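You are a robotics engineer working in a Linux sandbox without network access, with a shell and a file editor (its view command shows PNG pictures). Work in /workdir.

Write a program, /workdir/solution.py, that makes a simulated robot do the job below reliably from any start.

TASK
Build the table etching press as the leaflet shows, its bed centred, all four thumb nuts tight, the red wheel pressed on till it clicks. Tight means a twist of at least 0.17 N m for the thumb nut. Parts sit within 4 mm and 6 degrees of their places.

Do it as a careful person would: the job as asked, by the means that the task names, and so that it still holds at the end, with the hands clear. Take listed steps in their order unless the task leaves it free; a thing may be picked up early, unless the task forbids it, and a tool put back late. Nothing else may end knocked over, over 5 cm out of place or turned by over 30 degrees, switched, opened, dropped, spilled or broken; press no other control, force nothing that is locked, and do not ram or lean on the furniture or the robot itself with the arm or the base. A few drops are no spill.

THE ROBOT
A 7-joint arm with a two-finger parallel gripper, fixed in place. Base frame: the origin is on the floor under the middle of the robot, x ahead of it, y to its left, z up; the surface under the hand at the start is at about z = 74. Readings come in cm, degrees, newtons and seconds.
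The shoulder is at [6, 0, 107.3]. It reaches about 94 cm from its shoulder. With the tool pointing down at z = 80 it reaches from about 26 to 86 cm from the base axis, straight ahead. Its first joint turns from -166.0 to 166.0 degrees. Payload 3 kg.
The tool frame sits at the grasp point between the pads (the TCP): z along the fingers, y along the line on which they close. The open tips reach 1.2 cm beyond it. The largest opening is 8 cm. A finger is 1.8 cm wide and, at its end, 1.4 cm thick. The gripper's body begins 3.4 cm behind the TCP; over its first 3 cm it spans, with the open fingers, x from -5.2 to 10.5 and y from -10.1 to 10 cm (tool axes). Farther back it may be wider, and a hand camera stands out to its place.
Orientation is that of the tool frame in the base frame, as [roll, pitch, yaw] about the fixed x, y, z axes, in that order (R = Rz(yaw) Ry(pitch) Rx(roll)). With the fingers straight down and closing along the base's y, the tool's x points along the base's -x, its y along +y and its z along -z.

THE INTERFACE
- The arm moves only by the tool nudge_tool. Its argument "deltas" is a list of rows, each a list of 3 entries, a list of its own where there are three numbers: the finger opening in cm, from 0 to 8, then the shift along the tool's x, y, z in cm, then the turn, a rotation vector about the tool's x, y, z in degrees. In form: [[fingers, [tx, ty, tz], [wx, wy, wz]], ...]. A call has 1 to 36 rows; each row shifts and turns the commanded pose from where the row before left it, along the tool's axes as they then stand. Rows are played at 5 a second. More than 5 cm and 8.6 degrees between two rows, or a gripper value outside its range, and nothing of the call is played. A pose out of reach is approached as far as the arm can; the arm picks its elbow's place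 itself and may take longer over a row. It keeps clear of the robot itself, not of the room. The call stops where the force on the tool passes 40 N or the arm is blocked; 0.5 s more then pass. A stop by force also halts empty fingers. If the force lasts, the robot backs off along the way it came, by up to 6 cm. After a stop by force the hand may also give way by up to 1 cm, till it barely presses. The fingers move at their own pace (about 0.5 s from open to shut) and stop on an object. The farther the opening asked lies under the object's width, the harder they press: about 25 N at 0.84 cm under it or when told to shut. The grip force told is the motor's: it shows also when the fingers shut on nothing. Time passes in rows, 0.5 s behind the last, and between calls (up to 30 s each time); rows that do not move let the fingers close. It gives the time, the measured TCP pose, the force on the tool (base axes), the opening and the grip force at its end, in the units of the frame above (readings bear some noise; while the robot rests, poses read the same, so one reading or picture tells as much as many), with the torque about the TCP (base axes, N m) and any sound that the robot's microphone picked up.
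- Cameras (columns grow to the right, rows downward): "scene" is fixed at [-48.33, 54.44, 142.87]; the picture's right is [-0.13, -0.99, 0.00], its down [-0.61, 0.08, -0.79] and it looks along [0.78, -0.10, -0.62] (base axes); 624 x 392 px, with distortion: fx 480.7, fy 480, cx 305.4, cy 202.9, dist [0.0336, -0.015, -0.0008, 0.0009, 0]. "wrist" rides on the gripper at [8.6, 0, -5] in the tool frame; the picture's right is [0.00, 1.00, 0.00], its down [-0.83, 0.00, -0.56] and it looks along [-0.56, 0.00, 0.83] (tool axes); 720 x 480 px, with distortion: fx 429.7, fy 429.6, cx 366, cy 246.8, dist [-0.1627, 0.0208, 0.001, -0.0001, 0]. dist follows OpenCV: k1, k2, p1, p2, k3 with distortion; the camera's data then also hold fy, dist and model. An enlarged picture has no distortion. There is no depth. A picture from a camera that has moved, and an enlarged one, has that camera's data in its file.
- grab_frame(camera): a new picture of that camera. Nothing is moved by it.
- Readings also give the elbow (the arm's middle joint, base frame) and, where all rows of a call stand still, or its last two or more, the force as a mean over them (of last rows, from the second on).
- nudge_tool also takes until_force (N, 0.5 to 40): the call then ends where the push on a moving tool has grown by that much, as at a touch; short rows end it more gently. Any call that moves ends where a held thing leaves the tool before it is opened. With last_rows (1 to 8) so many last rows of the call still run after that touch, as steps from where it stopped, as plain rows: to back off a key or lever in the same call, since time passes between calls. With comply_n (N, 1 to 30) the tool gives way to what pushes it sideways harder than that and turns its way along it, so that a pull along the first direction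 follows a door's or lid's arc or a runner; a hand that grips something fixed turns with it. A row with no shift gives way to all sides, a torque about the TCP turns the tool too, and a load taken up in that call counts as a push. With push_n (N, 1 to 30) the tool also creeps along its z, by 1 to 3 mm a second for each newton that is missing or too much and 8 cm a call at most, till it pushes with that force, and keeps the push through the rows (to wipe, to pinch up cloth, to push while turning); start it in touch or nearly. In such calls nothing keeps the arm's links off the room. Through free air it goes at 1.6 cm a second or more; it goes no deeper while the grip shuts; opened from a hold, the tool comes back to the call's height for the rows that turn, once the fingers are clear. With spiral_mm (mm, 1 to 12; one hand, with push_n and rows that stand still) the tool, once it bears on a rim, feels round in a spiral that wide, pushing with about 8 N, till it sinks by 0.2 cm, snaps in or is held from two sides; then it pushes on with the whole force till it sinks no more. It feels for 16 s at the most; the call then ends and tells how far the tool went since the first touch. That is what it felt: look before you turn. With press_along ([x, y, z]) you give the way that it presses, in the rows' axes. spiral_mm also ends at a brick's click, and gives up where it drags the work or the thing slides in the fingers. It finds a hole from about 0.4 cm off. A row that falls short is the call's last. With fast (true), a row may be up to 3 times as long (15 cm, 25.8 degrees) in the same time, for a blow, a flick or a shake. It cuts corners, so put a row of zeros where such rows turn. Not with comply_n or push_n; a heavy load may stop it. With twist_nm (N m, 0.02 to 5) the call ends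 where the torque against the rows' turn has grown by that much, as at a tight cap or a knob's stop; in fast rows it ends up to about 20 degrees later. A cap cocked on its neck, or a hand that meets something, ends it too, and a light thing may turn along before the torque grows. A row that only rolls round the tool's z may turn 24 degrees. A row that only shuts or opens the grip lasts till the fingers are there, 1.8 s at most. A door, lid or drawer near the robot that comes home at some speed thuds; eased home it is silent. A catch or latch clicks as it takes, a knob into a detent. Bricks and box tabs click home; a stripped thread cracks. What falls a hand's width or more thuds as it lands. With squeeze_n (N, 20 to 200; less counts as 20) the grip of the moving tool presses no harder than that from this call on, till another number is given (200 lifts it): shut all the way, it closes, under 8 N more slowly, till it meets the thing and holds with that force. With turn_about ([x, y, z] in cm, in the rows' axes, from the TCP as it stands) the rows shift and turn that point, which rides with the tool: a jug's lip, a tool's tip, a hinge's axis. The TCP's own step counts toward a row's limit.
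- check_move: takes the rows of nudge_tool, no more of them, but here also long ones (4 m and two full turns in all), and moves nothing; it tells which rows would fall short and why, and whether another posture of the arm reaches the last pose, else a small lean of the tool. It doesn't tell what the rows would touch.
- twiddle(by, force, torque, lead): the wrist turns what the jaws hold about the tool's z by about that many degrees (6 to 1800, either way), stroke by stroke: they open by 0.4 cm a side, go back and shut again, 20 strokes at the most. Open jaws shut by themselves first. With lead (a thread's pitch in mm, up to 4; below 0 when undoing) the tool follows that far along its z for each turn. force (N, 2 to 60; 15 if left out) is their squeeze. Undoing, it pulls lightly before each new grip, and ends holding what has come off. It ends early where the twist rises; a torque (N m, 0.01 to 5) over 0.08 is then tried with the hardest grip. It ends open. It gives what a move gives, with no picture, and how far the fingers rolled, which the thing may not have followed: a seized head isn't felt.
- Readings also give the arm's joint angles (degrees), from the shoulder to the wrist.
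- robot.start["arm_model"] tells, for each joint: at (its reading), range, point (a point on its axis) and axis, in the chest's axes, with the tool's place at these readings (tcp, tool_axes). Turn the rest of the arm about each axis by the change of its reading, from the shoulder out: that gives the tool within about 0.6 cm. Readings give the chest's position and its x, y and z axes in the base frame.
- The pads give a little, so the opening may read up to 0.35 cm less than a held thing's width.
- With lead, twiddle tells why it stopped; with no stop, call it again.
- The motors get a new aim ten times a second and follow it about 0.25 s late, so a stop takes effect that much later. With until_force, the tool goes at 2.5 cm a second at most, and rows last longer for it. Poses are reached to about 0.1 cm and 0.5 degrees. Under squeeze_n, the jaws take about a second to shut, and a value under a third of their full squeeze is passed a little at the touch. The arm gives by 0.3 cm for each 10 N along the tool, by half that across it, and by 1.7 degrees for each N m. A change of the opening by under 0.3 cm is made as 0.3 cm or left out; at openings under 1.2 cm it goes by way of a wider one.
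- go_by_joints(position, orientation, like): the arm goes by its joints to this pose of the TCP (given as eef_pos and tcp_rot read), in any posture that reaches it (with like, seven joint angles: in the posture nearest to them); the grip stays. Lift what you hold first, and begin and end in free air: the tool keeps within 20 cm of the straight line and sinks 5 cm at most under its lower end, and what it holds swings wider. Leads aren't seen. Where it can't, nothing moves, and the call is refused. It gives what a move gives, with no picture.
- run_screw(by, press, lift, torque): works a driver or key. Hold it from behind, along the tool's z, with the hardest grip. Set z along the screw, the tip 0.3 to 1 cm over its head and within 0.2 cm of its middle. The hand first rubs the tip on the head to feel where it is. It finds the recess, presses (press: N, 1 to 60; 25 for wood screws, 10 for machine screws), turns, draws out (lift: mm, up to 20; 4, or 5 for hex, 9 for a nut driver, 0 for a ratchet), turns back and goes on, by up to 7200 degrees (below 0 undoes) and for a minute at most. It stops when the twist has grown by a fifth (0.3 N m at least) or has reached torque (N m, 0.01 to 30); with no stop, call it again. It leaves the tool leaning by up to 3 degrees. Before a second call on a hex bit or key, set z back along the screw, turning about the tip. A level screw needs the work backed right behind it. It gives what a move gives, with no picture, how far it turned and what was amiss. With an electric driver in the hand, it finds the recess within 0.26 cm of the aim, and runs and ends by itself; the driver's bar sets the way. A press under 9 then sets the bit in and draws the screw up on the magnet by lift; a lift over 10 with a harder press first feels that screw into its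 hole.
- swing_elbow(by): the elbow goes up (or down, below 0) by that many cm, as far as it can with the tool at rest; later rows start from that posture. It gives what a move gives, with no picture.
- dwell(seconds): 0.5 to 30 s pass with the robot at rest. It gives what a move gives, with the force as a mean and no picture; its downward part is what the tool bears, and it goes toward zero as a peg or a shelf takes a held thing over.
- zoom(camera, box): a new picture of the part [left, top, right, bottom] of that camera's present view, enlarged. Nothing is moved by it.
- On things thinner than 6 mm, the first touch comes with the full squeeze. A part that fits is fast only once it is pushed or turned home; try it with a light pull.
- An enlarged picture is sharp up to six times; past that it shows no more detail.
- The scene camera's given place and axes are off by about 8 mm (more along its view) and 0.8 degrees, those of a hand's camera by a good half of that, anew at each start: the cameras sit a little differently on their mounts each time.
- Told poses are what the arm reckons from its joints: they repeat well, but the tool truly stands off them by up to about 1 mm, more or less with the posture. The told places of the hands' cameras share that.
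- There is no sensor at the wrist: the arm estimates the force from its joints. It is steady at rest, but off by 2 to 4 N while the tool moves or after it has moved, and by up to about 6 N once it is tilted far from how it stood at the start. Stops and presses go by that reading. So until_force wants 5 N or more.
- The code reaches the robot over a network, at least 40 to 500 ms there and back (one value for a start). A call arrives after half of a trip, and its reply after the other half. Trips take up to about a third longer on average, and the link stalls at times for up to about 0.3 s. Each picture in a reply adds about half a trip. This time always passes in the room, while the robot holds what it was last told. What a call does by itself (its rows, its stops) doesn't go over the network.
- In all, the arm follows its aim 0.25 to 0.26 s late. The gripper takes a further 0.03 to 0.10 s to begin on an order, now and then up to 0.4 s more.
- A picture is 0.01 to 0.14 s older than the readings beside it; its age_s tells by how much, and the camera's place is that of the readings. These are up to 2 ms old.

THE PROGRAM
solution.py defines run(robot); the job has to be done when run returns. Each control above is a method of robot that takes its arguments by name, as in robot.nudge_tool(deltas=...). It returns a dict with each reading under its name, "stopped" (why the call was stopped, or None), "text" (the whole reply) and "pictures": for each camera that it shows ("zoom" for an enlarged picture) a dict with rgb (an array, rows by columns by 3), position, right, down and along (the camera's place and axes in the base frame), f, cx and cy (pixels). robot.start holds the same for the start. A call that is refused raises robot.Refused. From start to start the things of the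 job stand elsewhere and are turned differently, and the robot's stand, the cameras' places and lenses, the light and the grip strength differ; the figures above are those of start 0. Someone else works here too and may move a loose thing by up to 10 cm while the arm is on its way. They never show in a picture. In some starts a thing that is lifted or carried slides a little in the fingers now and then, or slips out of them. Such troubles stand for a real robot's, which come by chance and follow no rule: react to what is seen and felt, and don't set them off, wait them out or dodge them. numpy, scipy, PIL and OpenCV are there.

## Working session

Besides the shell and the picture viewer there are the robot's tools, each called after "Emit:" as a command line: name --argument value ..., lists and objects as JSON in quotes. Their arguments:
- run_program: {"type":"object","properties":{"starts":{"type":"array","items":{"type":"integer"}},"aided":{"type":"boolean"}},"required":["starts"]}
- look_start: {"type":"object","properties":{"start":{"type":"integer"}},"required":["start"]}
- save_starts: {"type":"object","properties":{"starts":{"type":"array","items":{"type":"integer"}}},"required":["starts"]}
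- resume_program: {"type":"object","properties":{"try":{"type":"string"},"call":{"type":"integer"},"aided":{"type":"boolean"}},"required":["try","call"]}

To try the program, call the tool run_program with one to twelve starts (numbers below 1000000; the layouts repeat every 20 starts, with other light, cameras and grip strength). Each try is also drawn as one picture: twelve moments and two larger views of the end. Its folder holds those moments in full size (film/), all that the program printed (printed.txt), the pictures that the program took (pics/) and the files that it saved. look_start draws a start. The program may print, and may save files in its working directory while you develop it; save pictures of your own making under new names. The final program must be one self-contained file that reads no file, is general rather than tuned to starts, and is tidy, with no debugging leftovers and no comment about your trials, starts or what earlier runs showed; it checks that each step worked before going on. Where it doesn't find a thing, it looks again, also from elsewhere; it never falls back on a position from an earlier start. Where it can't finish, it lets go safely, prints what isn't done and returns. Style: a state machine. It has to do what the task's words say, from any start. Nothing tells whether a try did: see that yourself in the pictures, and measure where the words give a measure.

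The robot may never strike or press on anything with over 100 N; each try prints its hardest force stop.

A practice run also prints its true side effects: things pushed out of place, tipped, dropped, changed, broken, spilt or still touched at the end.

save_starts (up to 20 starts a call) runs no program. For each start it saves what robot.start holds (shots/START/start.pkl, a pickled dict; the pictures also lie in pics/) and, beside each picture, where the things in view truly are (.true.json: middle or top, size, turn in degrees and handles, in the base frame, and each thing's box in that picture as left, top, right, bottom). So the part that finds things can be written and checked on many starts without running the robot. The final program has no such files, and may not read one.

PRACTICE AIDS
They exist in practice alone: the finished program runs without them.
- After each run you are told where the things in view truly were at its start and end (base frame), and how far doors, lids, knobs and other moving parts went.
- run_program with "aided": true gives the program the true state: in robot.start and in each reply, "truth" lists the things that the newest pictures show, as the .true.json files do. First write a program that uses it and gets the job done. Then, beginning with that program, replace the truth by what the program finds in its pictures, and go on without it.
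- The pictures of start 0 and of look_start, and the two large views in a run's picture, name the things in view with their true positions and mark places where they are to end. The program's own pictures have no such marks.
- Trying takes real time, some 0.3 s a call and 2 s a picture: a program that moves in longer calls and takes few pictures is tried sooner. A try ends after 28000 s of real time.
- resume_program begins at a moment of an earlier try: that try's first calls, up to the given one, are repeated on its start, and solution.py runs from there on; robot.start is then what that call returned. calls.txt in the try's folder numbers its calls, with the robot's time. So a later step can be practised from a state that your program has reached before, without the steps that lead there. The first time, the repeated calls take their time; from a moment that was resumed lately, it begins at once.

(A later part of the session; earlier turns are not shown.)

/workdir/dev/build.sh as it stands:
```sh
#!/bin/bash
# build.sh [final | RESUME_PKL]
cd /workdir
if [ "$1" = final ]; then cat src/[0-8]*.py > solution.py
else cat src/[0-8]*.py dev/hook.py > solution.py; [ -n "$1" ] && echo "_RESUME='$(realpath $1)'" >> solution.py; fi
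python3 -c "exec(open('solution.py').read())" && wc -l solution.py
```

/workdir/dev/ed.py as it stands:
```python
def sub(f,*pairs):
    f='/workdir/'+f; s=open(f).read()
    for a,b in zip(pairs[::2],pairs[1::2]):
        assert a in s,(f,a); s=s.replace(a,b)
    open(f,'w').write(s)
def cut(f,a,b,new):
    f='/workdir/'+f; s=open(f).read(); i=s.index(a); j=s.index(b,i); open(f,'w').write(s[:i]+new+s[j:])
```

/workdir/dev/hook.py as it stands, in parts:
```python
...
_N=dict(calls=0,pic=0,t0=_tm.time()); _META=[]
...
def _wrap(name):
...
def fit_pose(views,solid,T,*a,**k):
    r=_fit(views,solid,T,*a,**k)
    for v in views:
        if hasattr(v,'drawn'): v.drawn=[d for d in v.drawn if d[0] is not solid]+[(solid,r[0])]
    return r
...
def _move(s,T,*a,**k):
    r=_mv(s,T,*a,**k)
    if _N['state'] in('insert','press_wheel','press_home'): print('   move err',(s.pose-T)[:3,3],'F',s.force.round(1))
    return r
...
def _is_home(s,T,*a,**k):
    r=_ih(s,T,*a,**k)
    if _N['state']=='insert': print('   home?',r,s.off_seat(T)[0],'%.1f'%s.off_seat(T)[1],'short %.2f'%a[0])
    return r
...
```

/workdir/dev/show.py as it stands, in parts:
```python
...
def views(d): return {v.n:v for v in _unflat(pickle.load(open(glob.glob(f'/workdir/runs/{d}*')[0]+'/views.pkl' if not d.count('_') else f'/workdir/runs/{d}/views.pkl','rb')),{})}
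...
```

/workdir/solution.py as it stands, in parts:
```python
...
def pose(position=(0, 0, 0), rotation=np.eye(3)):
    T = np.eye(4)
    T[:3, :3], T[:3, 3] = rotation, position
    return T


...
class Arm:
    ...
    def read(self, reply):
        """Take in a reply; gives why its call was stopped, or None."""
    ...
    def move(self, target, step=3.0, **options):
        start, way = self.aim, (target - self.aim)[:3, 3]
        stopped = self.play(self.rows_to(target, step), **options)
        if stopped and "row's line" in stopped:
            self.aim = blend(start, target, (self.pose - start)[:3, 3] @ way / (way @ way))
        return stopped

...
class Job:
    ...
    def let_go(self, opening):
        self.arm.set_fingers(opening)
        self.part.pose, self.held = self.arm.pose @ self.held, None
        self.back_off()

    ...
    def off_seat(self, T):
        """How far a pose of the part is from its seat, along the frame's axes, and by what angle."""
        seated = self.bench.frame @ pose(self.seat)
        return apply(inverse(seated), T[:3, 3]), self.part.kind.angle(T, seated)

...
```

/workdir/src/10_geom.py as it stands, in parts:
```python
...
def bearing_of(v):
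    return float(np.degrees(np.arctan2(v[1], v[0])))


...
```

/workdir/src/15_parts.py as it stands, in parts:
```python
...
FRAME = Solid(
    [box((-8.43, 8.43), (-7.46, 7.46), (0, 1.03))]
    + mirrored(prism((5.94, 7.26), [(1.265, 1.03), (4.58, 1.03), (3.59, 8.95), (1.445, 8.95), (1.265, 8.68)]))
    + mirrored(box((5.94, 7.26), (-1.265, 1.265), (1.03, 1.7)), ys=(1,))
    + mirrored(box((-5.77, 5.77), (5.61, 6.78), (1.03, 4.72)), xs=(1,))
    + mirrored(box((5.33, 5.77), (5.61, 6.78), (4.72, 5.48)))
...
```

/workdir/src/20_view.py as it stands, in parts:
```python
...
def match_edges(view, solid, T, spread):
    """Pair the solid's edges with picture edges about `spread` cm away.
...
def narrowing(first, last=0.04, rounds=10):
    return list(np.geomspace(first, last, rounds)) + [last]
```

```bash
cd /workdir && cat src/15_parts.py src/20_view.py src/25_search.py; ls runs; nproc
```

```text
# ---------------------------------------------------------------------------
# The kit. Each part is drawn in the axes it has in the finished press: x along the
# rollers towards the wheel, y along the bed towards the leaflet, z up from the board.
# ---------------------------------------------------------------------------

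def along_x(piece):
    return piece[:, [2, 0, 1]]


def flanges(half_height):
    return mirrored(box((0.79, 1.03), (0.9, 1.69), (-half_height, half_height)))


def rod(radius, start, end, chamfer=0.0):
    return along_x(lathe([(radius - chamfer, start), (radius, start + chamfer),
                          (radius, end - chamfer), (radius - chamfer, end)]))


BOARD_THICKNESS = 0.9
BENCH = Solid([box((-80, 80), (-25, 60), (-6, -BOARD_THICKNESS))], 40)
BOARD = Solid([box((-32, 32), (-15.5, 11.5), (-BOARD_THICKNESS, 0))], 20)
CHOCKS = Solid(
    [box((x - 0.4, x + 0.4), (-6.5, -3.5), (0, 0.9)) for x in (-27.7, -25.3, -17.7, -15.3)]
    + [box((x - 0.5, x + 0.5), (y - 0.25, y + 0.25), (0, 1.1)) for x in (-25, -18) for y in (-0.15, 3.35, 6.25, 9.75)]
    + [box((x - 0.5, x + 0.5), (-9.5, 5.5), (0, 0.9)) for x in (17.7, 23.7)]
    + [box((11.1, 12.3), (y - 0.25, y + 0.25), (0, 1.1)) for y in (-14.9, -9.9)], 0.4)
SIDES = (-6.6, 6.6)
STUDS = [(x, y) for y in (2.6, -2.6) for x in SIDES]
FRAME = Solid(
    [box((-8.43, 8.43), (-7.46, 7.46), (0, 1.03))]
    + mirrored(prism((5.94, 7.26), [(1.265, 1.03), (4.58, 1.03), (3.59, 8.95), (1.445, 8.95), (1.265, 8.68)]))
    + mirrored(box((5.94, 7.26), (-1.265, 1.265), (1.03, 1.7)), ys=(1,))
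    + mirrored(box((-5.77, 5.77), (5.61, 6.78), (1.03, 4.72)), xs=(1,))
    + mirrored(box((5.33, 5.77), (5.61, 6.78), (4.72, 5.48)))
    + [lathe([(0.305, 8.95), (0.305, 10.76), (0.2, 11)], 16) + (x, y, 0) for x, y in STUDS], 0.5)
BRONZE = Solid(
    [box((-0.75, 0.75), (-1.2, 1.2), (-1, 0))]
    + mirrored(prism((-0.75, 0.75), [(0.55, 0), (1.2, 0), (1.2, 1), (0.9, 1), (0.55, 0.6)]), xs=(1,))
    + flanges(1), 0.2)
NYLON = Solid(
    [box((-0.75, 0.75), (-1.2, 1.2), (0, 1.25))]
    + mirrored(prism((-0.75, 0.75), [(0.55, 0), (1.2, 0), (1.2, -1.25), (0.9, -1.25), (0.55, -0.85)]), xs=(1,))
    + flanges(1.25), 0.2)
DRIVE_ROLLER = Solid([rod(1.49, -5.4, 5.4, 0.1), rod(0.49, -7.8, 10, 0.14)], 0.4,
                     tinted=[rod(0.4, -7.7, -5.9), rod(0.4, 5.9, 9.9)])
TOP_ROLLER = Solid([rod(1.49, -5.4, 5.4, 0.1), rod(0.49, -7.8, 7.8, 0.14)], 0.4)
BED = Solid([box((-4.96, 4.96), (-9.96, 9.96), (-1.3, -0.55))]
            + mirrored(box((-2.43, 2.43), (8.84, 9.95), (-0.55, 1.24)), xs=(1,)), 0.4)
YOKE = Solid([box((-0.88, 0.88), (-3.79, 3.79), (-0.39, 0.39))], 0.25,
             rims=[(np.array([0, y, 0.39 * side]), 0.36, side) for y in (-2.6, 2.6) for side in (-1, 1)],
             tinted=[lathe([(0.25, 0.39)]) + y * Y for y in (-2.6, 2.6)])
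NUT = Solid([apply(spin(Z * 15), lathe([(radius, -0.22), (radius, end)], 12))
             for radius, end in ((1.26, 0.76), (0.7, -0.75))], 0.2,
            rims=[(0.76 * side * Z, 0.31, side) for side in (-1, 1)])
WHEEL = Solid([along_x(lathe([(2.47, -0.22), (2.65, -0.07), (2.65, 1.04), (2.47, 1.21)])),
               rod(1.1, -1.2, -0.22)], 0.3)


# ---------------------------------------------------------------------------
# Pictures, and the fitting of solids to their edges
# ---------------------------------------------------------------------------

class View:
    """A picture with its camera. `screens` are (solid, pose) pairs that stand in the way."""

    def __init__(self, picture, mount_error=np.eye(4), screens=()):
        axes = np.array([picture["right"], picture["down"], picture["along"]]).T
        self.told = pose(picture["position"], Rotation.from_matrix(axes).as_matrix())
        self.correct(mount_error)
        self.screens = list(screens)
        self.focal = np.array([picture["f"], picture.get("fy", picture["f"])])
        self.centre = np.array([picture["cx"], picture["cy"]])
        self.rgb = np.ascontiguousarray(picture["rgb"], np.uint8)
        if picture.get("dist") is not None:
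            K = np.array([[self.focal[0], 0, self.centre[0]], [0, self.focal[1], self.centre[1]], [0, 0, 1]])
            self.rgb = cv2.undistort(self.rgb, K, np.asarray(picture["dist"], float))
        self.size = np.array(self.rgb.shape[1::-1])
        self.tone = np.log(cv2.GaussianBlur(self.rgb.astype(np.float32), (0, 0), 0.8) + 40)

    def correct(self, mount_error):
        self.pose = self.told @ mount_error
        self.eye = self.pose[:3, 3]

    def project(self, points):
        local = (np.asarray(points) - self.eye) @ self.pose[:3, :3]
        return local[..., :2] / np.maximum(local[..., 2:], 0.1) * self.focal + self.centre

    def ray(self, pixel):
        return unit(self.pose[:3, :3] @ np.r_[(np.asarray(pixel) - self.centre) / self.focal, 1])

    def at_height(self, pixel, height):
        ray = self.ray(pixel)
        return self.eye + ray * (height - self.eye[2]) / min(ray[2], -1e-3)

    def pixels_per_cm(self, point):
        return self.focal[0] / max((point - self.eye) @ self.pose[:3, 2], 1.0)

    def shows(self, points, border=3):
        pixels = self.project(points)
        shown = ((pixels > border) & (pixels < self.size - 1 - border)).all(axis=1)
        for solid, T in self.screens:
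            back = inverse(T)
            shown &= ~solid.hides(apply(back, points), apply(back, self.eye), 0.06)
        return shown

    def edges_of(self, solid, T):
        """The solid's edge points in view: indices, places, pixels and normals in the picture."""
        index = solid.seen_edges(apply(inverse(T), self.eye))
        index = index[self.shows(apply(T, solid.points[index]))]
        points = apply(T, solid.points[index])
        pixels = self.project(points)
        along = self.project(points + 0.01 * solid.tangents[index] @ T[:3, :3].T) - pixels
        keep = np.linalg.norm(along, axis=1) > 0.003 * self.pixels_per_cm(T[:3, 3])
        return index[keep], points[keep], pixels[keep], unit(along[keep])[:, ::-1] * (1, -1)

    def steps_across(self, pixels, normals, reach):
        """Offsets and strengths of the colour steps that lie along each normal."""
        offsets = np.arange(-reach - 2, reach + 3, dtype=float)
        grid = pixels[:, None] + offsets[:, None] * normals[:, None]
        side = (normals[:, ::-1] * (1, -1))[:, None]
        profile = sum(cv2.remap(self.tone, (grid + k * side).astype(np.float32), None, cv2.INTER_LINEAR,
                                borderMode=cv2.BORDER_REPLICATE) for k in (-3, -1.5, 0, 1.5, 3)) / 5
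        slope = np.linalg.norm(profile[:, 2:] - profile[:, :-2], axis=2)
        before, here, after = slope[:, :-2], slope[:, 1:-1], slope[:, 2:]
        peak = (here >= before) & (here > after)
        fine = 0.5 * (before - after) / np.minimum(before - 2 * here + after, -1e-6)
        return offsets[2:-2] + np.where(peak, fine, 0), peak * here ** 2 / (here ** 2 + 0.1 ** 2)

    def pixel_rates(self, points, normals):
        """Pixels that each point moves along its normal for a cm along the base axes."""
        local = (points - self.eye) @ self.pose[:3, :3]
        across = normals * self.focal / local[:, 2:]
        return np.c_[across, -(across * local[:, :2]).sum(1) / local[:, 2]] @ self.pose[:3, :3].T


def match_edges(view, solid, T, spread):
    """Pair the solid's edges with picture edges about `spread` cm away.

    Gives the points, their rates, the misses (both in units of the spread) and weights.
    """
    _, points, pixels, normals = view.edges_of(solid, T)
    if not len(points):
        return points, points, np.zeros(0), np.zeros(0)
    width = max(spread * view.pixels_per_cm(T[:3, 3]), 1.0)
    offsets, strengths = view.steps_across(pixels, normals, int(2.5 * width) + 1)
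    likely = strengths * np.exp(-0.5 * (offsets / width) ** 2)
    misses = (likely ** 2 * offsets).sum(1) / ((likely ** 2).sum(1) + 1e-12)
    return points, view.pixel_rates(points, normals) / width, misses / width, likely.max(axis=1)


def fit_pose(views, solid, T, spreads, slack=(1.0, 30.0), axes=np.eye(3)):
    """Move a solid till its edges lie on those in the views; gives its pose and a score from 0 to 1.

    `slack` is how far (cm, degrees) it may well have to go, alike or for each of the `axes`.
    """
    first = T
    stiffness = 3 / np.r_[np.ones(3) * slack[0], np.radians(np.ones(3) * slack[1])] ** 2
    score = 0.0
    for spread in spreads:
        points, rates, misses, weights = map(np.concatenate, zip(*[match_edges(v, solid, T, spread) for v in views]))
        if len(points) < 8:
            return T, 0.0
        J = np.c_[rates @ axes, np.cross(points - T[:3, 3], rates) @ axes]
        back = np.r_[(first - T)[:3, 3] @ axes, np.radians(rotvec_of(first @ inverse(T))) @ axes]
        step = np.linalg.solve((J.T * weights) @ J + np.diag(stiffness), (J.T * weights) @ misses + stiffness * back)
        T = pose(axes @ step[:3]) @ turned_in_place(T, spin(np.degrees(axes @ step[3:])))
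        score = float(weights.mean())
    return T, score


def likeness(view, solid, T):
    """From 0 to 1: how well the picture bears out the solid's edges, in their worst direction."""
    normals, weights = view.edges_of(solid, T)[3], match_edges(view, solid, T, 0.06)[3]
    facing = (normals @ lathe([(1, 0)])[:, :2].T) ** 4
    return float((weights @ facing / (facing.sum(0) + 0.3)).min())


def evidence(views, solid, T):
    """Edges that the pictures bear out count for a pose, those that they lack against it."""
    return sum((match_edges(view, solid, T, 0.05)[3] - 0.4).sum() for view in views)


def fit_mount(views, solid, T, mount_error, spreads, marks=()):
    """Fit an upright solid's place and the camera's error on its mount together.

    `marks` are (view, solid, pose) of things whose places are known.
    """
    for spread in spreads:
        normal, right = np.diag([0.1, 0.1, 0.1, 1, 4, 4, 4, 1e4, 1e4, 1e4]), np.zeros(10)
        for view, thing, place in [(view, solid, T) for view in views] + list(marks):
            view.correct(mount_error)
            points, rates, misses, weights = match_edges(view, thing, place, spread)
            local = rates @ view.pose[:3, :3]
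            by_place = np.c_[rates, np.cross(points - T[:3, 3], rates)[:, 2]] * (thing is solid)
            J = np.c_[by_place, -local, -np.cross(apply(inverse(view.pose), points), local)]
            normal += (J.T * weights) @ J
            right += (J.T * weights) @ misses
        step = np.linalg.solve(normal, right)
        T = pose(step[:3]) @ turned_in_place(T, spin(Z * np.degrees(step[3])))
        mount_error = mount_error @ pose(step[4:7]) @ spin(np.degrees(step[7:]))
    for view in views:
        view.correct(mount_error)
    return T, mount_error


def narrowing(first, last=0.04, rounds=10):
    return list(np.geomspace(first, last, rounds)) + [last]


# ---------------------------------------------------------------------------
# Colours, and the search for a solid in a picture
# ---------------------------------------------------------------------------

def ramp(value, zero, one):
    return np.clip((value - zero) / (one - zero), 0, 1)


def channels(rgb):
    return cv2.split(rgb.astype(np.float32) + 30)


def green(rgb):
    hue, saturation, _ = cv2.split(cv2.cvtColor(rgb.astype(np.float32) / 255, cv2.COLOR_RGB2HSV))
    return ramp(np.abs(hue - 150), 50, 30) * ramp(saturation, 0.1, 0.25)


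def brassy(rgb):
    r, g, b = channels(rgb)
    return ramp((2 * g - r - b) / g, 0.03, 0.18) * ramp(r / g, 0.9, 0.98)


def gleaming(rgb):
    return brassy(rgb) + 1.5 * np.log(channels(rgb)[1] / 180)


def white(rgb):
    return 2.5 * np.log(np.minimum.reduce(channels(rgb)) / 180)


def dark(rgb):
    return -2.5 * np.log(np.maximum.reduce(channels(rgb)) / 180)


def red(rgb):
    r, g, _ = channels(rgb)
    return ramp(r / g, 1.35, 1.7)


def brown(rgb):
    r, g, b = channels(rgb)
    return ramp(r / g, 1.03, 1.12) * ramp((r + b) / g, 1.9, 2.15)


def contrast(inside, outside):
    """From -1 to 1: how cleanly a colour is stronger inside. Each side is its mean and its mean square."""
    lead = inside[..., 0] - outside[..., 0]
    scatter = sum(side[..., 1] - side[..., 0] ** 2 for side in (inside, outside))
    return lead / np.sqrt(lead ** 2 + 2 * scatter + 0.2 ** 2)


class Plan:
    """A level square of a picture, seen as from above: its colours and its edges by direction."""

    DIRECTIONS = 12

    def __init__(self, view, middle, half_cells, cell):
        self.view, self.middle, self.half, self.cell = view, np.asarray(middle, float), half_cells, cell
        ticks = np.arange(-half_cells, half_cells + 1) * cell
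        ground = self.middle + np.dstack([*np.meshgrid(ticks, ticks), np.zeros((len(ticks), len(ticks)))])
        pixels = view.project(ground).astype(np.float32)
        smooth = cv2.GaussianBlur(view.rgb, (0, 0), max(0.6, 0.4 * cell * view.pixels_per_cm(self.middle)))
        self.rgb = cv2.remap(smooth, pixels, None, cv2.INTER_LINEAR, borderMode=cv2.BORDER_REPLICATE)
        self.shown = ((pixels > 2) & (pixels < view.size - 3)).all(axis=2)
        tone = np.log(self.rgb.astype(np.float32) + 40)
        dx, dy = cv2.Sobel(tone, -1, 1, 0) / 4, cv2.Sobel(tone, -1, 0, 1) / 4
        xx, yy, xy = (dx * dx).sum(2), (dy * dy).sum(2), (dx * dy).sum(2)
        strength = self.shown * (xx + yy) / (xx + yy + 0.1 ** 2)
        direction = np.arctan2(2 * xy, xx - yy) / 2
        self.edges = []
        for k in range(self.DIRECTIONS):
            own = (strength * np.cos(direction - k * np.pi / self.DIRECTIONS) ** 8).astype(np.float32)
            self.edges.append(0.3 * own + 0.7 * cv2.dilate(own, np.ones((3, 3))))

    def tint(self, colour):
        layer = colour(self.rgb).astype(np.float32)
        return np.dstack([layer, layer ** 2])

    def peaks(self, layer, count, apart):
        """The places of a layer's highest values, with these values."""
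        layer = (layer * self.shown).astype(np.float32)
        for _ in range(count):
            y, x = np.unravel_index(layer.argmax(), layer.shape)
            yield float(layer[y, x]), self.middle + np.array([x - self.half, y - self.half, 0]) * self.cell
            cv2.circle(layer, (int(x), int(y)), int(apart / self.cell), -1, -1)

    def cells(self, points):
        """Where points show, in cells from the middle."""
        rays = points - self.view.eye
        ground = self.view.eye + rays * (self.middle[2] - self.view.eye[2]) / rays[:, 2:]
        return (ground - self.middle)[:, :2] / self.cell

    def scores(self, solid, T, tint, reach):
        """How well the solid fits at each shift of up to `reach` cells from pose T."""
        def mean_over(layers, cells):
            corners = np.clip(np.round(cells).astype(int) + self.half - reach, 0, 2 * (self.half - reach))
            size = 2 * reach + 1
            return sum(layer[y:y + size, x:x + size] for layer, (x, y) in zip(layers, corners)) / len(cells)

        def some(items, count):
            return items[np.linspace(0, len(items) - 1, count).astype(int)]

        index = some(solid.seen_edges(apply(inverse(T), self.view.eye)), 90)
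        points = apply(T, solid.points[index])
        cells = self.cells(points)
        along = self.cells(points + 0.01 * solid.tangents[index] @ T[:3, :3].T) - cells
        kinds = np.round(np.arctan2(along[:, 0], -along[:, 1]) * self.DIRECTIONS / np.pi).astype(int)
        by_edges = mean_over([self.edges[k % self.DIRECTIONS] for k in kinds], cells)
        shape = np.zeros(self.shown.shape, np.uint8)
        for piece in solid.tinted:
            outline = cv2.convexHull(np.round(self.cells(apply(T, piece)) + self.half).astype(np.int32))
            cv2.fillConvexPoly(shape, outline, 1)
        ring = cv2.dilate(shape, np.ones((7, 7))) - cv2.dilate(shape, np.ones((3, 3)))
        inside, outside = (mean_over([tint] * 50, some(np.argwhere(mask)[:, ::-1] - self.half, 50))
                           for mask in (shape, ring))
        return 0.6 * by_edges + 0.4 * contrast(inside, outside)


def search(view, solid, colour, turns, middle, reach, cell, peaks=1):
    """Try a solid in each of the turns within `reach` of a point; gives (score, pose), best first."""
    cells = int(np.ceil(reach / cell))
    slant = max(abs(unit(middle - view.eye)[2]), 0.4)
    plan = Plan(view, middle, cells + int(solid.radius / slant / cell) + 5, cell)
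    tint = plan.tint(colour)
    found = []
    for turn in turns:
        T = pose(middle, turn[:3, :3])
        scores = plan.scores(solid, T, tint, cells)
        for _ in range(peaks):
            y, x = np.unravel_index(scores.argmax(), scores.shape)
            found.append((float(scores[y, x]), shift((x - cells) * cell, (y - cells) * cell, 0) @ T))
            cv2.circle(scores, (int(x), int(y)), int(2 / cell), -1, -1)
    return sorted(found, key=lambda item: -item[0])


def spot_frame(view, bench_height):
    """The frame's rough pose from one picture, its y away from the robot, with a score."""
    plan = Plan(view, (0, 0, bench_height + 4), 100, 1.0)
    found = []
    for _, middle in plan.peaks(cv2.blur(green(plan.rgb) * plan.shown, (17, 17)), 3, 14):
        middle[2] = bench_height + BOARD_THICKNESS
        turns = [spin(Z * (bearing_of(middle) + angle)) for angle in range(-180, 0, 6)]
        found += search(view, FRAME, green, turns, middle, 7, 0.4)
    return max(found, key=lambda item: item[0])


def calibrate(views, marks, frame):
    """The frame's pose and the wrist camera's error on its mount, with the worst view's score."""
    seen = []
    for view in views:
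        turns = [turned_in_place(frame, spin(Z * angle)) for angle in (-4, -2, 0, 2, 4)]
        rough = search(view, FRAME, green, turns, frame[:3, 3], 4, 0.25)[0][1]
        sight = unit(frame[:3, 3] - view.eye)
        fits = [fit_pose([view], FRAME, pose(depth * sight) @ rough, narrowing(0.4, 0.07), (2, 2))
                for depth in (-1.5, 0, 1.5)]
        seen.append(max(fits, key=lambda fit: fit[1])[0])
    rates = np.vstack([np.c_[np.eye(3), -view.pose[:3, :3]] for view in views])
    both = np.linalg.lstsq(rates, np.concatenate([apply(T, 5 * Z) - 5 * Z for T in seen]), rcond=None)[0]
    frame = pose(both[:3]) @ spin(Z * bearing_of(np.median([T[:3, 0] for T in seen], axis=0)))
    frame, error = fit_mount(views, FRAME, frame, pose(both[3:]), narrowing(0.3, 0.06))
    frame, error = fit_mount(views, FRAME, frame, error, narrowing(0.12, rounds=14), marks)
    return frame, error, min(match_edges(view, FRAME, frame, 0.07)[3].mean() for view in views)


002_start1
003_start1
004_start1
005_start1
006_start1
007_start2
007_start4
008_start0
008_start12
008_start14
008_start18
008_start3
008_start6
008_start7
008_start9
009_start2
010_start2
011_start2
012_start7
013_start7
014_start7
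2
```

```bash
cd /workdir && python3 - <<'E'
exec(open('dev/ed.py').read())
sub('dev/hook.py',"if _N['state'] in('insert'","if _N.get('state') in('insert'","if _N['state']=='insert'","if _N.get('state')=='insert'")
E
cat > dev/e1.py <<'E'
_CALL=358
def _exp(s):
    arm=s.arm; arm.asked_opening=0; arm.aim=arm.pose; out=[]
    s.let_go(3); s.part.seat=s.seat; s.part.pose=pose(s.seat); s.steps=s.steps[-1:]
    return s.choose
Job.tighten=_exp
def _pw(s):
    arm=s.arm
    print('pw call',_N['calls'],s.off_seat(arm.pose@s.held))
    for k in range(16):
        arm.move(pose(-.07*X)@arm.aim); print(k,arm.force,(arm.pose@s.held)[:3,3],arm.heard)
        if arm.heard: break
    return s.release
Job.press_wheel=_pw; _wrap('press_wheel')
E
dev/build.sh runs/013_start7/state_0329.pkl && cat dev/e1.py >> solution.py
```

```text
1685 solution.py
```

Emit:
resume_program --try "013_start7" --call 358

```text
start 7: the program ran to its end; ended at 854 s after 187 calls; force stops 0; side effects: none; picture: runs/015_start7/film.png
truly, at the start (base frame, cm): bronze lower bearing middle [18.1, 59.6, 75.0], turned -127.0 degrees; nylon upper bearing middle [7.8, 49.1, 75.2], turned -30.0 degrees; black yoke middle [20.5, 48.1, 76.2], turned 45.0 degrees; bronze lower bearing middle [12.5, 53.1, 75.0], turned 66.0 degrees; nylon upper bearing middle [33.8, 18.2, 75.8], turned 126.0 degrees; black yoke middle [27.6, 41.0, 76.2], turned 45.0 degrees; dark drive roller middle [34.0, 53.0, 76.5], turned -135.0 degrees; bright top roller middle [28.6, 49.1, 76.5], turned -134.0 degrees; press bed middle [55.9, 17.0, 77.1], turned -45.0 degrees; thumb nut middle [41.8, 8.7, 74.7], turned -45.0 degrees; thumb nut middle [62.8, 6.4, 74.9], turned 134.0 degrees; thumb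 nut middle [59.2, 2.2, 75.2], turned -136.0 degrees; thumb nut middle [70.0, 13.4, 75.0], turned -73.0 degrees; red hand wheel middle [41.9, 16.2, 77.5], turned 45.0 degrees; table press frame middle [42.8, 32.9, 80.4], turned -45.0 degrees; table etching press leaflet middle [54.0, 54.3, 87.3], turned -45.0 degrees
truly, at the end (base frame, cm): nylon upper bearing middle [34.0, 41.8, 82.5], turned -45.0 degrees; black yoke middle [33.9, 41.8, 84.3], turned -45.0 degrees; bronze lower bearing middle [33.8, 41.8, 77.7], turned -45.0 degrees; nylon upper bearing middle [43.3, 32.5, 82.5], turned 135.0 degrees; black yoke middle [43.3, 32.5, 84.3], turned 135.0 degrees; dark drive roller middle [39.2, 36.5, 78.2], turned -135.0 degrees; bright top roller middle [38.7, 37.2, 82.0], turned -135.0 degrees; press bed middle [38.6, 37.2, 81.0], turned -45.0 degrees; thumb nut middle [35.7, 43.7, 85.4], turned 134.0 degrees; thumb nut middle [62.6, 6.7, 74.7], turned 133.0 degrees; thumb nut middle [59.2, 2.2, 75.2], turned -136.0 degrees; red hand wheel middle [67.1, 14.2, 76.3], turned -107.0 degrees; table press frame middle [38.6, 37.2, 80.4], turned -45.0 degrees; folded yellow t-shirt middle [86.9, 9.2, 77.7], turned -44.0 degrees; table press board middle [37.3, 35.7, 75.0], turned -45.0 degrees; folded yellow t-shirt middle [87.4, 10.2, 75.6], turned -46.0 degrees
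e force on the tool changed by as much as was asked; the commanded pos 
   move err [ 1.69  0.15 -0.03] F [ 0.5  2.9 -2. ]
   held pic 158 like 0.90 at [-0.33  0.01  0.56] moved [0.01 0.   0.  ] [-0.   0.5 -0.3] open 5.19 grip 28.0
   home? False [ 2.05 -0.1  -0.03] 0.3 short 0.75
   move err [-0.03  0.03 -0.02] F [-2.7  1.8 -0.8]
Setback: the wheel did not go in
== recover call 517 pic 158 t=820 real=507 wheel [5.02 0.46 3.28] tilt 0
== carry call 517 pic 158 t=820 real=507 wheel [5.02 0.46 3.28] tilt 0
   held pic 159 like 0.91 at [-0.33  0.01  0.56] moved [-0. -0. -0.] [ 0.1 -0.6  0.2] open 5.19 grip 27.6
   frame pic 160 [-6.53  0.68  0.01] 5.66 score 0.49
== carry call 520 pic 160 t=821 real=513 wheel [5.79 0.7  3.34] tilt 1
   held pic 161 like 0.91 at [-0.33  0.01  0.56] moved [0. 0. 0.] [ 0.   0.3 -0.4] open 5.19 grip 27.5
   frame pic 162 [-6.21 -0.2   0.01] 5.24 score 0.50
== carry call 523 pic 162 t=824 real=518 wheel [5.42 1.9  3.26] tilt 0
   held pic 163 like 0.91 at [-0.33  0.01  0.56] moved [-0. -0. -0.] [ 0.3 -0.2  0.1] open 5.19 grip 28.4
   frame pic 164 [-6.47  0.85  0.02] 5.51 score 0.41
== carry call 526 pic 164 t=826 real=524 wheel [5.77 0.98 3.35] tilt 1
   held pic 165 like 0.90 at [-0.33  0.01  0.56] moved [ 0. -0.  0.] [ 0.3  0.1 -0. ] open 5.19 grip 27.9
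   frame pic 166 [-6.2  -0.2   0.02] 5.31 score 0.47
== carry call 529 pic 166 t=829 real=530 wheel [5.46 2.04 3.34] tilt 0
   held pic 167 like 0.91 at [-0.33  0.    0.56] moved [-0. -0. -0.] [ 0.3 -0.1 -0. ] open 5.19 grip 27.9
   frame pic 168 [-6.22 -0.39  0.03] 5.37 score 0.47
== insert call 532 pic 168 t=832 real=535 wheel [5.74 0.91 3.3 ] tilt 1
   move err [-0.01  0.08  0.04] F [-3.   1.4 -2.2]
   [call 534 nudge_tool] stop: stopped in row 6: the force on the tool changed by as much as was asked; the commanded pos 
   move err [1.73 0.19 0.04] F [-1.9  0.5 -2.4]
   held pic 169 like 0.90 at [-0.33  0.01  0.56] moved [0. 0. 0.] [-0.1  0.4 -0.1] open 5.19 grip 28.2
   home? False [2.09 0.03 0.04] 0.3 short 0.75
   move err [-0.03  0.03 -0.03] F [-4.2 -0.8 -1.2]
Setback: the wheel did not go in
== give_up call 536 pic 169 t=837 real=548 wheel [5.02 0.7  3.37] tilt 0
== set_down call 536 pic 169 t=837 real=548 wheel [5.02 0.7  3.37] tilt 0
   held pic 170 like 0.90 at [-0.33  0.01  0.56] moved [-0.  0. -0.] [-0.  -0.5  0. ] open 5.19 grip 27.2
== finish call 543 pic 170 t=850 real=565 wheel [23.97 -0.02  2.62] tilt 3
Not fitted: wheel
END calls 545 pics 170 t 853.9 real 567
```

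```bash
cd /workdir && head -70 runs/015_start7/printed.txt | cut -c1-190
```

```text
== choose call 360 pic 99 t=639 real=10 
== approach call 360 pic 99 t=639 real=10 wheel [ 11.23 -12.49   2.76] tilt 2
   identify pic 100 wheel [ 11.25 -12.42   2.64] tilt 2 [0.69 0.69]
   follow pic 100 True like 0.69 [ 0.02  0.07 -0.12] [0.  0.1 0.3]
== grip call 365 pic 100 t=648 real=20 wheel [ 11.25 -12.42   2.64] tilt 2
   follow pic 101 True like 0.52 [ 0.    0.   -0.01] [-0. -0. -0.]
== carry call 369 pic 101 t=656 real=33 wheel [ 11.25 -12.42   2.63] tilt 2
   held pic 102 like 0.89 at [-0.36  0.    0.54] moved [0.06 0.   0.08] [-0.4 -2.  -0.3] open 5.20 grip 27.9
   frame pic 103 [-0.78 -0.14 -0.01] 0.07 score 0.51
== insert call 374 pic 103 t=661 real=44 wheel [12.1   0.02  3.2 ] tilt 2
   move err [0.02 0.   0.02] F [ 0.2  2.3 -0.9]
   [call 376 nudge_tool] stop: stopped in row 8: the force on the tool changed by as much as was asked; the commanded pos ['heard: snap']
   move err [ 1.09  0.08 -0.07] F [ 2.1  2.1 -3.7]
   held pic 104 like 0.90 at [-0.35  0.    0.54] moved [ 0.01  0.   -0.  ] [-0.3  0.2 -0. ] open 5.20 grip 28.0
   home? False [ 1.45  0.08 -0.07] 0.5 short 0.75
   move err [-0.94  0.06 -0.07] F [-19.9   1.2  -1.2]
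Setback: the wheel did not go in
== recover call 378 pic 104 t=668 real=66 wheel [ 9.86 -0.05  3.23] tilt 0
== carry call 378 pic 104 t=668 real=66 wheel [ 9.86 -0.05  3.23] tilt 0
   [call 379 nudge_tool] stop: None ['heard: pop']
   held pic 105 like 0.90 at [-0.36  0.    0.55] moved [-0.01 -0.    0.01] [ 0.3 -0.2  0. ] open 5.20 grip 27.7
   frame pic 106 [-1.51  0.71 -0.  ] 0.18 score 0.56
== carry call 381 pic 106 t=669 real=74 wheel [12.14 -0.24  3.34] tilt 0
   held pic 107 like 0.89 at [-0.36  0.    0.54] moved [ 0.01  0.   -0.  ] [-0.1  0.   0. ] open 5.20 grip 27.8
   frame pic 108 [-3.5   0.89  0.01] 0.65 score 0.50
== carry call 384 pic 108 t=672 real=83 wheel [11.08  0.71  3.36] tilt 0
   held pic 109 like 0.89 at [-0.27  0.02  0.52] moved [ 0.09  0.01 -0.02] [-0.9 -0.  -1.3] open 5.21 grip 28.0
   frame pic 110 [-2.97 -0.01  0.  ] 0.40 score 0.47
== carry call 387 pic 110 t=674 real=98 wheel [8.78 1.1  3.35] tilt 0
   held pic 111 like 0.90 at [-0.26  0.02  0.52] moved [ 0.01  0.   -0.  ] [-0.3  0.2 -0.4] open 5.20 grip 28.4
   frame pic 112 [-3.06  1.13  0.01] 0.59 score 0.46
== carry call 390 pic 112 t=677 real=111 wheel [8.51 0.21 3.25] tilt 0
   held pic 113 like 0.90 at [-0.26  0.02  0.52] moved [-0.  0. -0.] [-0.2 -0.3  0.1] open 5.20 grip 28.3
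   frame pic 114 [-3.67  1.83  0.  ] 0.46 score 0.47
== insert call 393 pic 114 t=680 real=122 wheel [9.03 1.18 3.34] tilt 0
   move err [ 0.59 -0.2   0.06] F [ 7.1 -3.1 -1.7]
   [call 395 nudge_tool] stop: stopped in row 4: the force on the tool changed by as much as was asked; the commanded pos 
   move err [ 2.83 -0.12  0.05] F [-0.1  0.4 -1.7]
   held pic 115 like 0.89 at [-0.26  0.02  0.52] moved [ 0.  0. -0.] [-0.  -0.  -0.1] open 5.20 grip 27.9
   home? False [ 3.18 -0.14  0.05] 0.5 short 0.75
   move err [ 0.33  0.06 -0.02] F [ 4.4  0.3 -1.5]
Setback: the wheel did not go in
== recover call 397 pic 115 t=686 real=139 wheel [8.71 1.79 3.35] tilt 0
== carry call 397 pic 115 t=686 real=139 wheel [8.71 1.79 3.35] tilt 0
   held pic 116 like 0.88 at [-0.26  0.02  0.52] moved [ 0.  0. -0.] [-0.3  0.1 -0.2] open 5.20 grip 28.2
   frame pic 117 [-3.78  0.9   0.  ] 0.69 score 0.47
== carry call 400 pic 117 t=686 real=147 wheel [8.71 1.98 3.28] tilt 0
   held pic 118 like 0.89 at [-0.26  0.02  0.52] moved [-0. -0.  0.] [-0.1 -0.   0.2] open 5.20 grip 27.9
   frame pic 119 [-3.7   1.01  0.01] 1.04 score 0.43
== insert call 403 pic 119 t=689 real=161 wheel [8.72 1.29 3.37] tilt 0
   move err [0.55 0.06 0.16] F [15.9  6.   0.4]
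   move err [ 0.46 -0.02  0.13] F [25.   2.7  1.8]
   held pic 120 like 0.90 at [-0.26  0.02  0.51] moved [ 0.  0. -0.] [-0.2 -0.3 -0.1] open 5.20 grip 28.4
   home? True [ 0.82 -0.03  0.03] 0.3 short 0.75
== press_wheel call 406 pic 120 t=694 real=191 wheel [6.31 1.16 3.34] tilt 0
pw call 406 (array([ 0.82, -0.03,  0.03]), np.float64(0.2963494517654147))
   move err [ 0.05 -0.01  0.  ] F [24.6  2.8  1.5]
0 [24.61  2.83  1.5 ] [6.29 1.15 3.34] 
   move err [ 0.11 -0.01  0.  ] F [26.4  4.7  0.6]
1 [26.38  4.74  0.6 ] [6.28 1.14 3.34] 
   move err [ 0.13 -0.03  0.01] F [27.2  2.7  0.8]
2 [27.15  2.69  0.8 ] [6.23 1.13 3.35] 
   move err [ 0.17 -0.02  0.01] F [27.6  2.5  0.9]
3 [27.58  2.54  0.9 ] [6.21 1.14 3.35] 
   move err [-0.34 -0.06 -0.02] F [19.8  0.7  4.9]
4 [19.8   0.71  4.9 ] [5.62 1.1  3.32] 
   move err [-0.29 -0.04 -0.02] F [19.4  1.6  4.7]
5 [19.37  1.55  4.7 ] [5.6  1.11 3.32] 
   move err [-0.22 -0.04 -0.02] F [22.1  1.1  4.5]
6 [22.06  1.13  4.5 ] [5.6  1.12 3.32] 
```

```bash
cd /workdir && cat dev/show.py && python3 dev/show.py runs/015_start7 2 700 102 103 104 106
```

```text
"show.py RUNDIR cols width picnumbers... -> my/a.jpg (overlays)"
exec(open('/workdir/dev/tools.py').read()); exec(open('/workdir/dev/hook.py').read())
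def views(d): return {v.n:v for v in _unflat(pickle.load(open(glob.glob(f'/workdir/runs/{d}*')[0]+'/views.pkl' if not d.count('_') else f'/workdir/runs/{d}/views.pkl','rb')),{})}
if sys.argv[0].endswith('show.py'):
    V=views(sys.argv[1]); ns=[]
    for a in sys.argv[4:]:
        a=list(map(int,a.split('-'))); ns+=[n for n in range(a[0],a[-1]+1) if n in V]
    sheet([draw(V[n],V[n].drawn) for n in ns],'/workdir/my/a.jpg',int(sys.argv[2]),int(sys.argv[3]),[f'{n} {V[n].state} c{V[n].call}' for n in ns])Traceback (most recent call last):
  File "/workdir/dev/show.py", line 5, in <module>
    V=views(sys.argv[1]); ns=[]
  File "/workdir/dev/show.py", line 3, in views
    def views(d): return {v.n:v for v in _unflat(pickle.load(open(glob.glob(f'/workdir/runs/{d}*')[0]+'/views.pkl' if not d.count('_') else f'/workdir/runs/{d}/views.pkl','rb')),{})}
                                                             ~~~~^^^^^^^^^^^^^^^^^^^^^^^^^^^^^^^^^^^^^^^^^^^^^^^^^^^^^^^^^^^^^^^^^^^^^^^^^^^^^^^^^^^^^^^^^^^^^^^^^^^^^^^^^^^^^^^
FileNotFoundError: [Errno 2] No such file or directory: '/workdir/runs/runs/015_start7/views.pkl'
```

View /workdir/my/a.jpg

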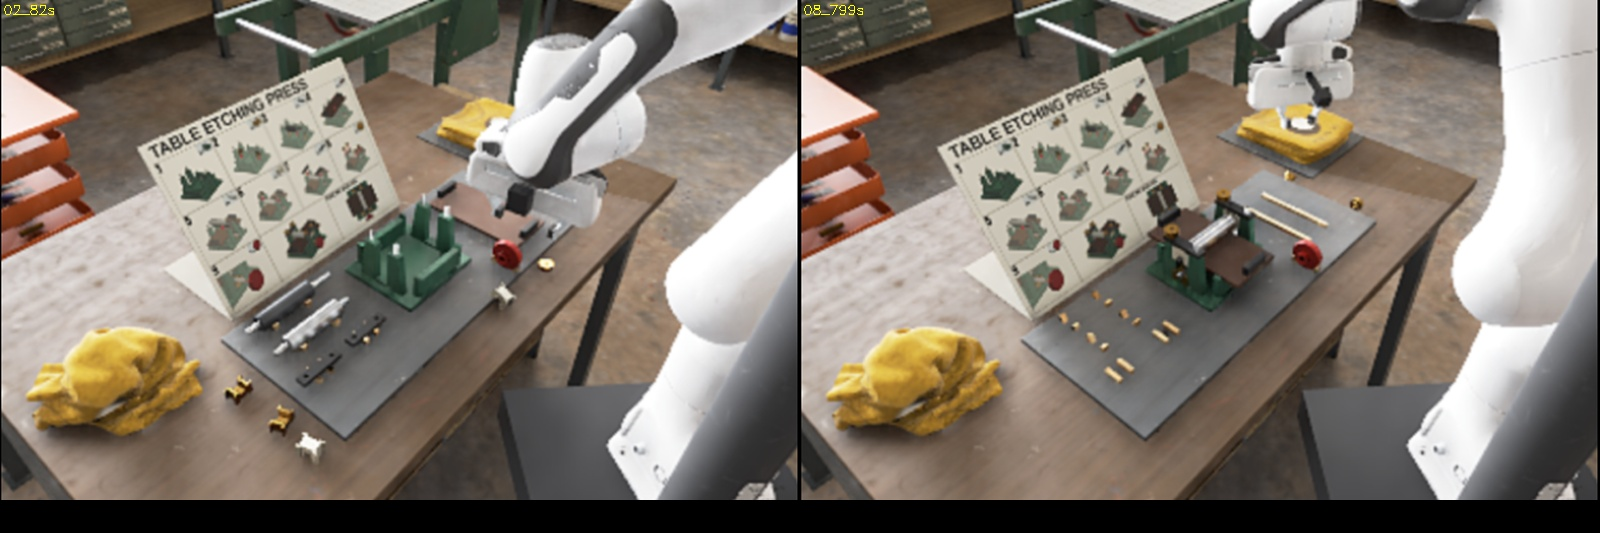

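```bash
cd /workdir && python3 dev/show.py 015_start7 2 640 102 103 104 106
```

```text
(no output)
```

View /workdir/my/a.jpg

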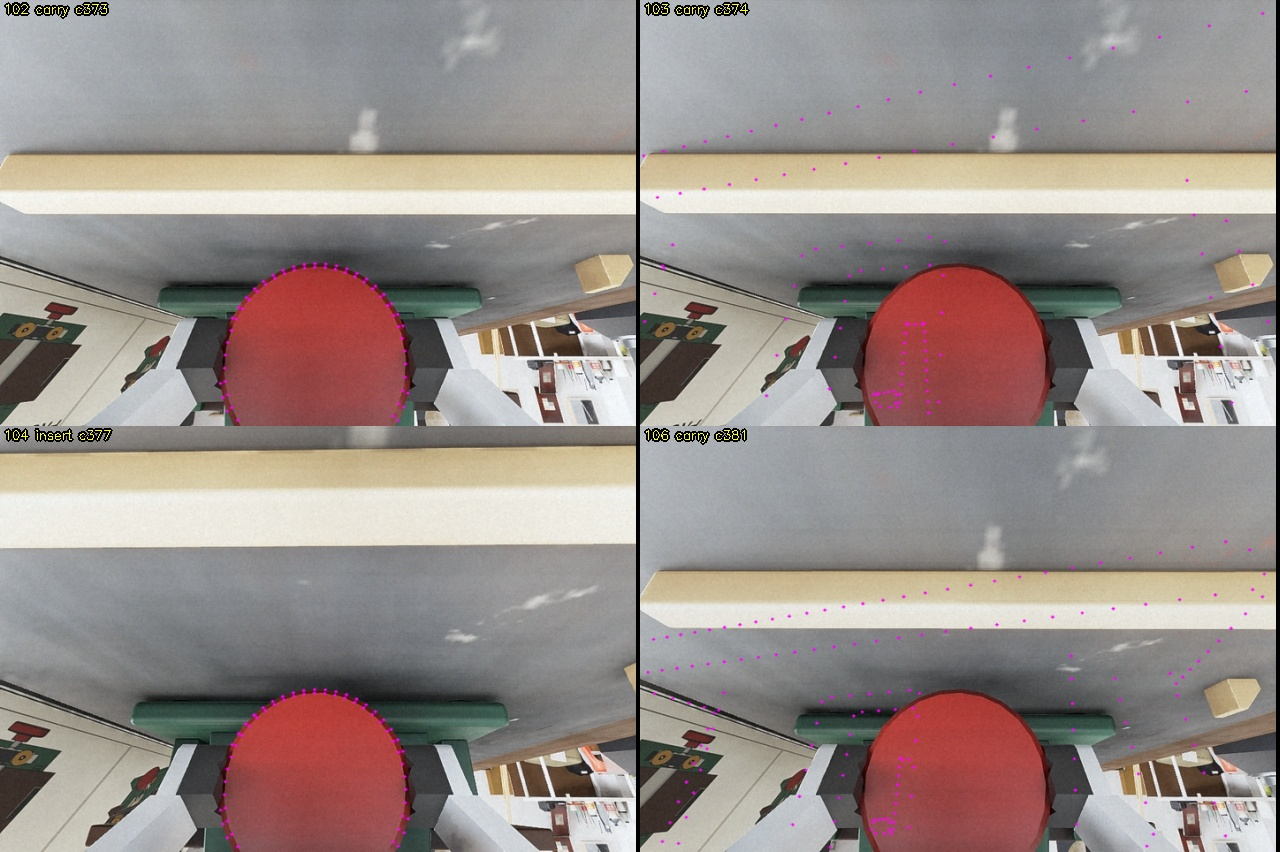

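```bash
cd /workdir; head -8 runs/014_start7/printed.txt | cut -c1-600; grep -h "turned\|open twist" runs/013_start7/printed.txt | cut -c1-100 | sed -n 1,36p | awk '{printf "%s | ", $0; if (NR%2==0) print ""}' | sed 's/\[[^]]*\] \[[^]]*\] |/|/' | cut -c1-170
cat > dev/t13.py <<'E'
exec(open('/workdir/dev/show.py').read())
for run in ('013_start7','015_start7'):
    V=views(run); out=[]
    for n,v in V.items():
        if any(d[0] is FRAME for d in v.drawn) and v.state in('carry','check') and (run<'015' or n<104):
            T,s=fit_pose([v],FRAME,np.eye(4),narrowing(.2),((.2,.2,.02),(.001,.001,1)))
            w=match_edges(v,FRAME,T,.04)[3]
            out.append('%d %s n%d w%.0f %s %.1f'%(n,v.state[:2],len(w),w.sum(),T[:2,3],bearing_of(T[:3,0])))
    print(' | '.join(out))
E
python3 dev/t13.py; grep "frame pic" runs/013_start7/printed.txt | cut -c13- | tr '\n' '|'
```

```text
5:-0.09/2.42 10:-0.13/2.41 15:0.04/2.38 20:0.01/2.33 25:0.09/2.27 30:-0.15/2.26 35:-0.19/2.26 40:-0.16/2.26 45:-0.37/2.27 50:-0.55/2.30 55:-0.27/2.37 60:-0.18/2.39 65:-0.20/2.42 70:-0.14/2.42 75:-0.01/2.41 80:-0.06/2.37 85:0.17/2.31 90:0.05/2.27 95:-0.51/2.27 100:-0.39/2.34 105:-0.15/2.38 110:-0.22/2.41 115:-0.00/2.42 120:-0.09/2.41 125:-0.05/2.38 130:0.13/2.33
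open 0.0795825421271509
shut 0.21000930396546677
-3:0.37/2.35 -6:0.11/2.38 -9:0.12/2.41 -12:0.28/2.41 -15:0.13/2.42 -18:0.16/2.42 -21:0.01/2.42 -24:0.02/2.41 -27:0.07/2.39 -30:0.14/2.37
Traceback (most recent call last):
  File "solution.py", line 1681, in run
    try: _run(robot)
         ~~~~^^^^^^^
32 ca n428 w277 [-0.05 -0.03] 0.1 | 34 ch n4 w3 [0. 0.] 0.0 | 38 ca n426 w244 [-0.02 -0.01] 0.1 | 40 ch n0 w0 [0. 0.] 0.0 | 44 ca n554 w275 [-0.02  0.04] -0.1 | 47 ca n556 w280 [-0.06  0.01] -0.1 | 49 ch n120 w68 [ 0.04 -0.  ] 0.1 | 53 ca n533 w139 [-0.05 -0.04] 0.1 | 55 ch n138 w91 [ 0.05 -0.03] 0.2 | 59 ca n474 w167 [-0.01 -0.01] -0.0 | 61 ch n0 w0 [0. 0.] 0.0 | 65 ca n408 w139 [-0.05  0.  ] 0.1 | 67 ch n0 w0 [0. 0.] 0.0 | 68 ch n0 w0 [0. 0.] 0.0 | 69 ch n0 w0 [0. 0.] 0.0 | 73 ca n470 w131 [0.03 0.02] 0.1 | 75 ch n0 w0 [0. 0.] 0.0 | 76 ch n0 w0 [0. 0.] 0.0 | 77 ch n0 w0 [0. 0.] 0.0 | 81 ca n474 w113 [-0.05  0.01] -0.0 | 83 ch n4 w2 [0. 0.] 0.0 | 84 ch n0 w0 [0. 0.] 0.0 | 88 ca n471 w106 [-0.02 -0.  ] -0.0 | 90 ch n0 w0 [0. 0.] 0.0 | 91 ch n0 w0 [0. 0.] 0.0 | 98 ca n356 w102 [-0.04  0.  ] 0.0 | 100 ch n0 w0 [0. 0.] 0.0 | 105 ca n354 w97 [-0.05 -0.01] 0.0 | 107 ch n0 w0 [0. 0.] 0.0 | 124 ca n482 w135 [-0.06 -0.  ] 0.1 | 138 ch n0 w0 [0. 0.] 0.0 | 146 ca n537 w150 [-0.03  0.03] 0.1 | 149 ca n521 w155 [-0.07 -0.03] 0.3 | 151 ch n32 w20 [0.02 0.01] -0.1 | 155 ca n165 w50 [-0.01 -0.04] -0.2 | 179 ch n106 w17 [-0.01  0.13] -0.0
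103 ca n181 w33 [-0.05  0.08] -0.4
 32 [-0.05 -0.03  0.01] 0.09 score 0.71| 34 [-0.01  0.01  0.  ] 0.12 score 0.73| 38 [-0.02 -0.01  0.01] 0.07 score 0.66| 40 [-0.04 -0.04 -0.02] 0.03 score 0.77| 44 [-0.02  0.04 -0.02] -0.06 score 0.67| 47 [-0.06  0.01 -0.04] -0.06 score 0.70| 49 [ 0.03 -0.   -0.01] 0.03 score 0.70| 53 [-0.05 -0.03 -0.  ] 0.09 score 0.63| 55 [ 0.03  0.   -0.01] 0.14 score 0.70| 59 [-0.01 -0.01 -0.02] 0.02 score 0.65| 61 [ 0.02  0.02 -0.01] 0.11 score 0.69| 65 [-0.05  0.01 -0.02] 0.04 score 0.70| 67 [-0.02  0.06 -0.02] 0.07 score 0.67| 68 [-0.04 -0.02  0.  ] 0.05 score 0.67| 69 [-0.    0.04  0.01] 0.05 score 0.69| 73 [ 0.03  0.01 -0.  ] 0.11 score 0.63| 75 [ 0.04  0.03 -0.01] 0.04 score 0.63| 76 [-0.03  0.01  0.02] 0.09 score 0.67| 77 [ 0.02 -0.    0.  ] -0.07 score 0.64| 81 [-0.06 -0.01 -0.  ] 0.04 score 0.67| 83 [ 0.02 -0.01  0.02] 0.02 score 0.70| 84 [-0.03 -0.01  0.04] -0.04 score 0.70| 88 [-0.02 -0.01  0.02] -0.08 score 0.65| 90 [ 0.02 -0.02  0.01] -0.02 score 0.69| 91 [-0.01 -0.02  0.  ] 0.02 score 0.77| 98 [-0.03  0.    0.02] 0.03 score 0.72| 100 [-0.01 -0.01  0.02] -0.02 score 0.81| 105 [-0.05 -0.01  0.  ] 0.03 score 0.69| 107 [ 0.03 -0.01  0.01] -0.16 score 0.75| 124 [-0.07 -0.01 -0.03] -0.01 score 0.56| 126 [-0.01  0.01 -0.03] -0.08 score 0.67| 127 [-0.05 -0.01 -0.02] 0.02 score 0.70| 138 [-0.02  0.03 -0.02] -0.05 score 0.63| 146 [-0.04  0.02 -0.04] 0.13 score 0.70| 149 [-0.07 -0.01 -0.05] 0.19 score 0.68| 151 [ 0.03  0.01 -0.05] 0.03 score 0.62| 155 [ 0.01 -0.06 -0.06] 0.20 score 0.38| 158 [-0.2  -0.17 -0.06] -0.20 score 0.62| 159 [-0.21  0.02 -0.04] 0.02 score 0.65| 169 [-0.43 -0.14 -0.04] -0.28 score 0.62| 170 [-0.47  0.01 -0.02] 0.06 score 0.66| 174 [-0.83 -0.01 -0.03] 0.03 score 0.57| 175 [-0.87 -0.   -0.02] 0.03 score 0.66| 179 [-0.87 -0.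   -0.02] 0.03 score 0.04|
```

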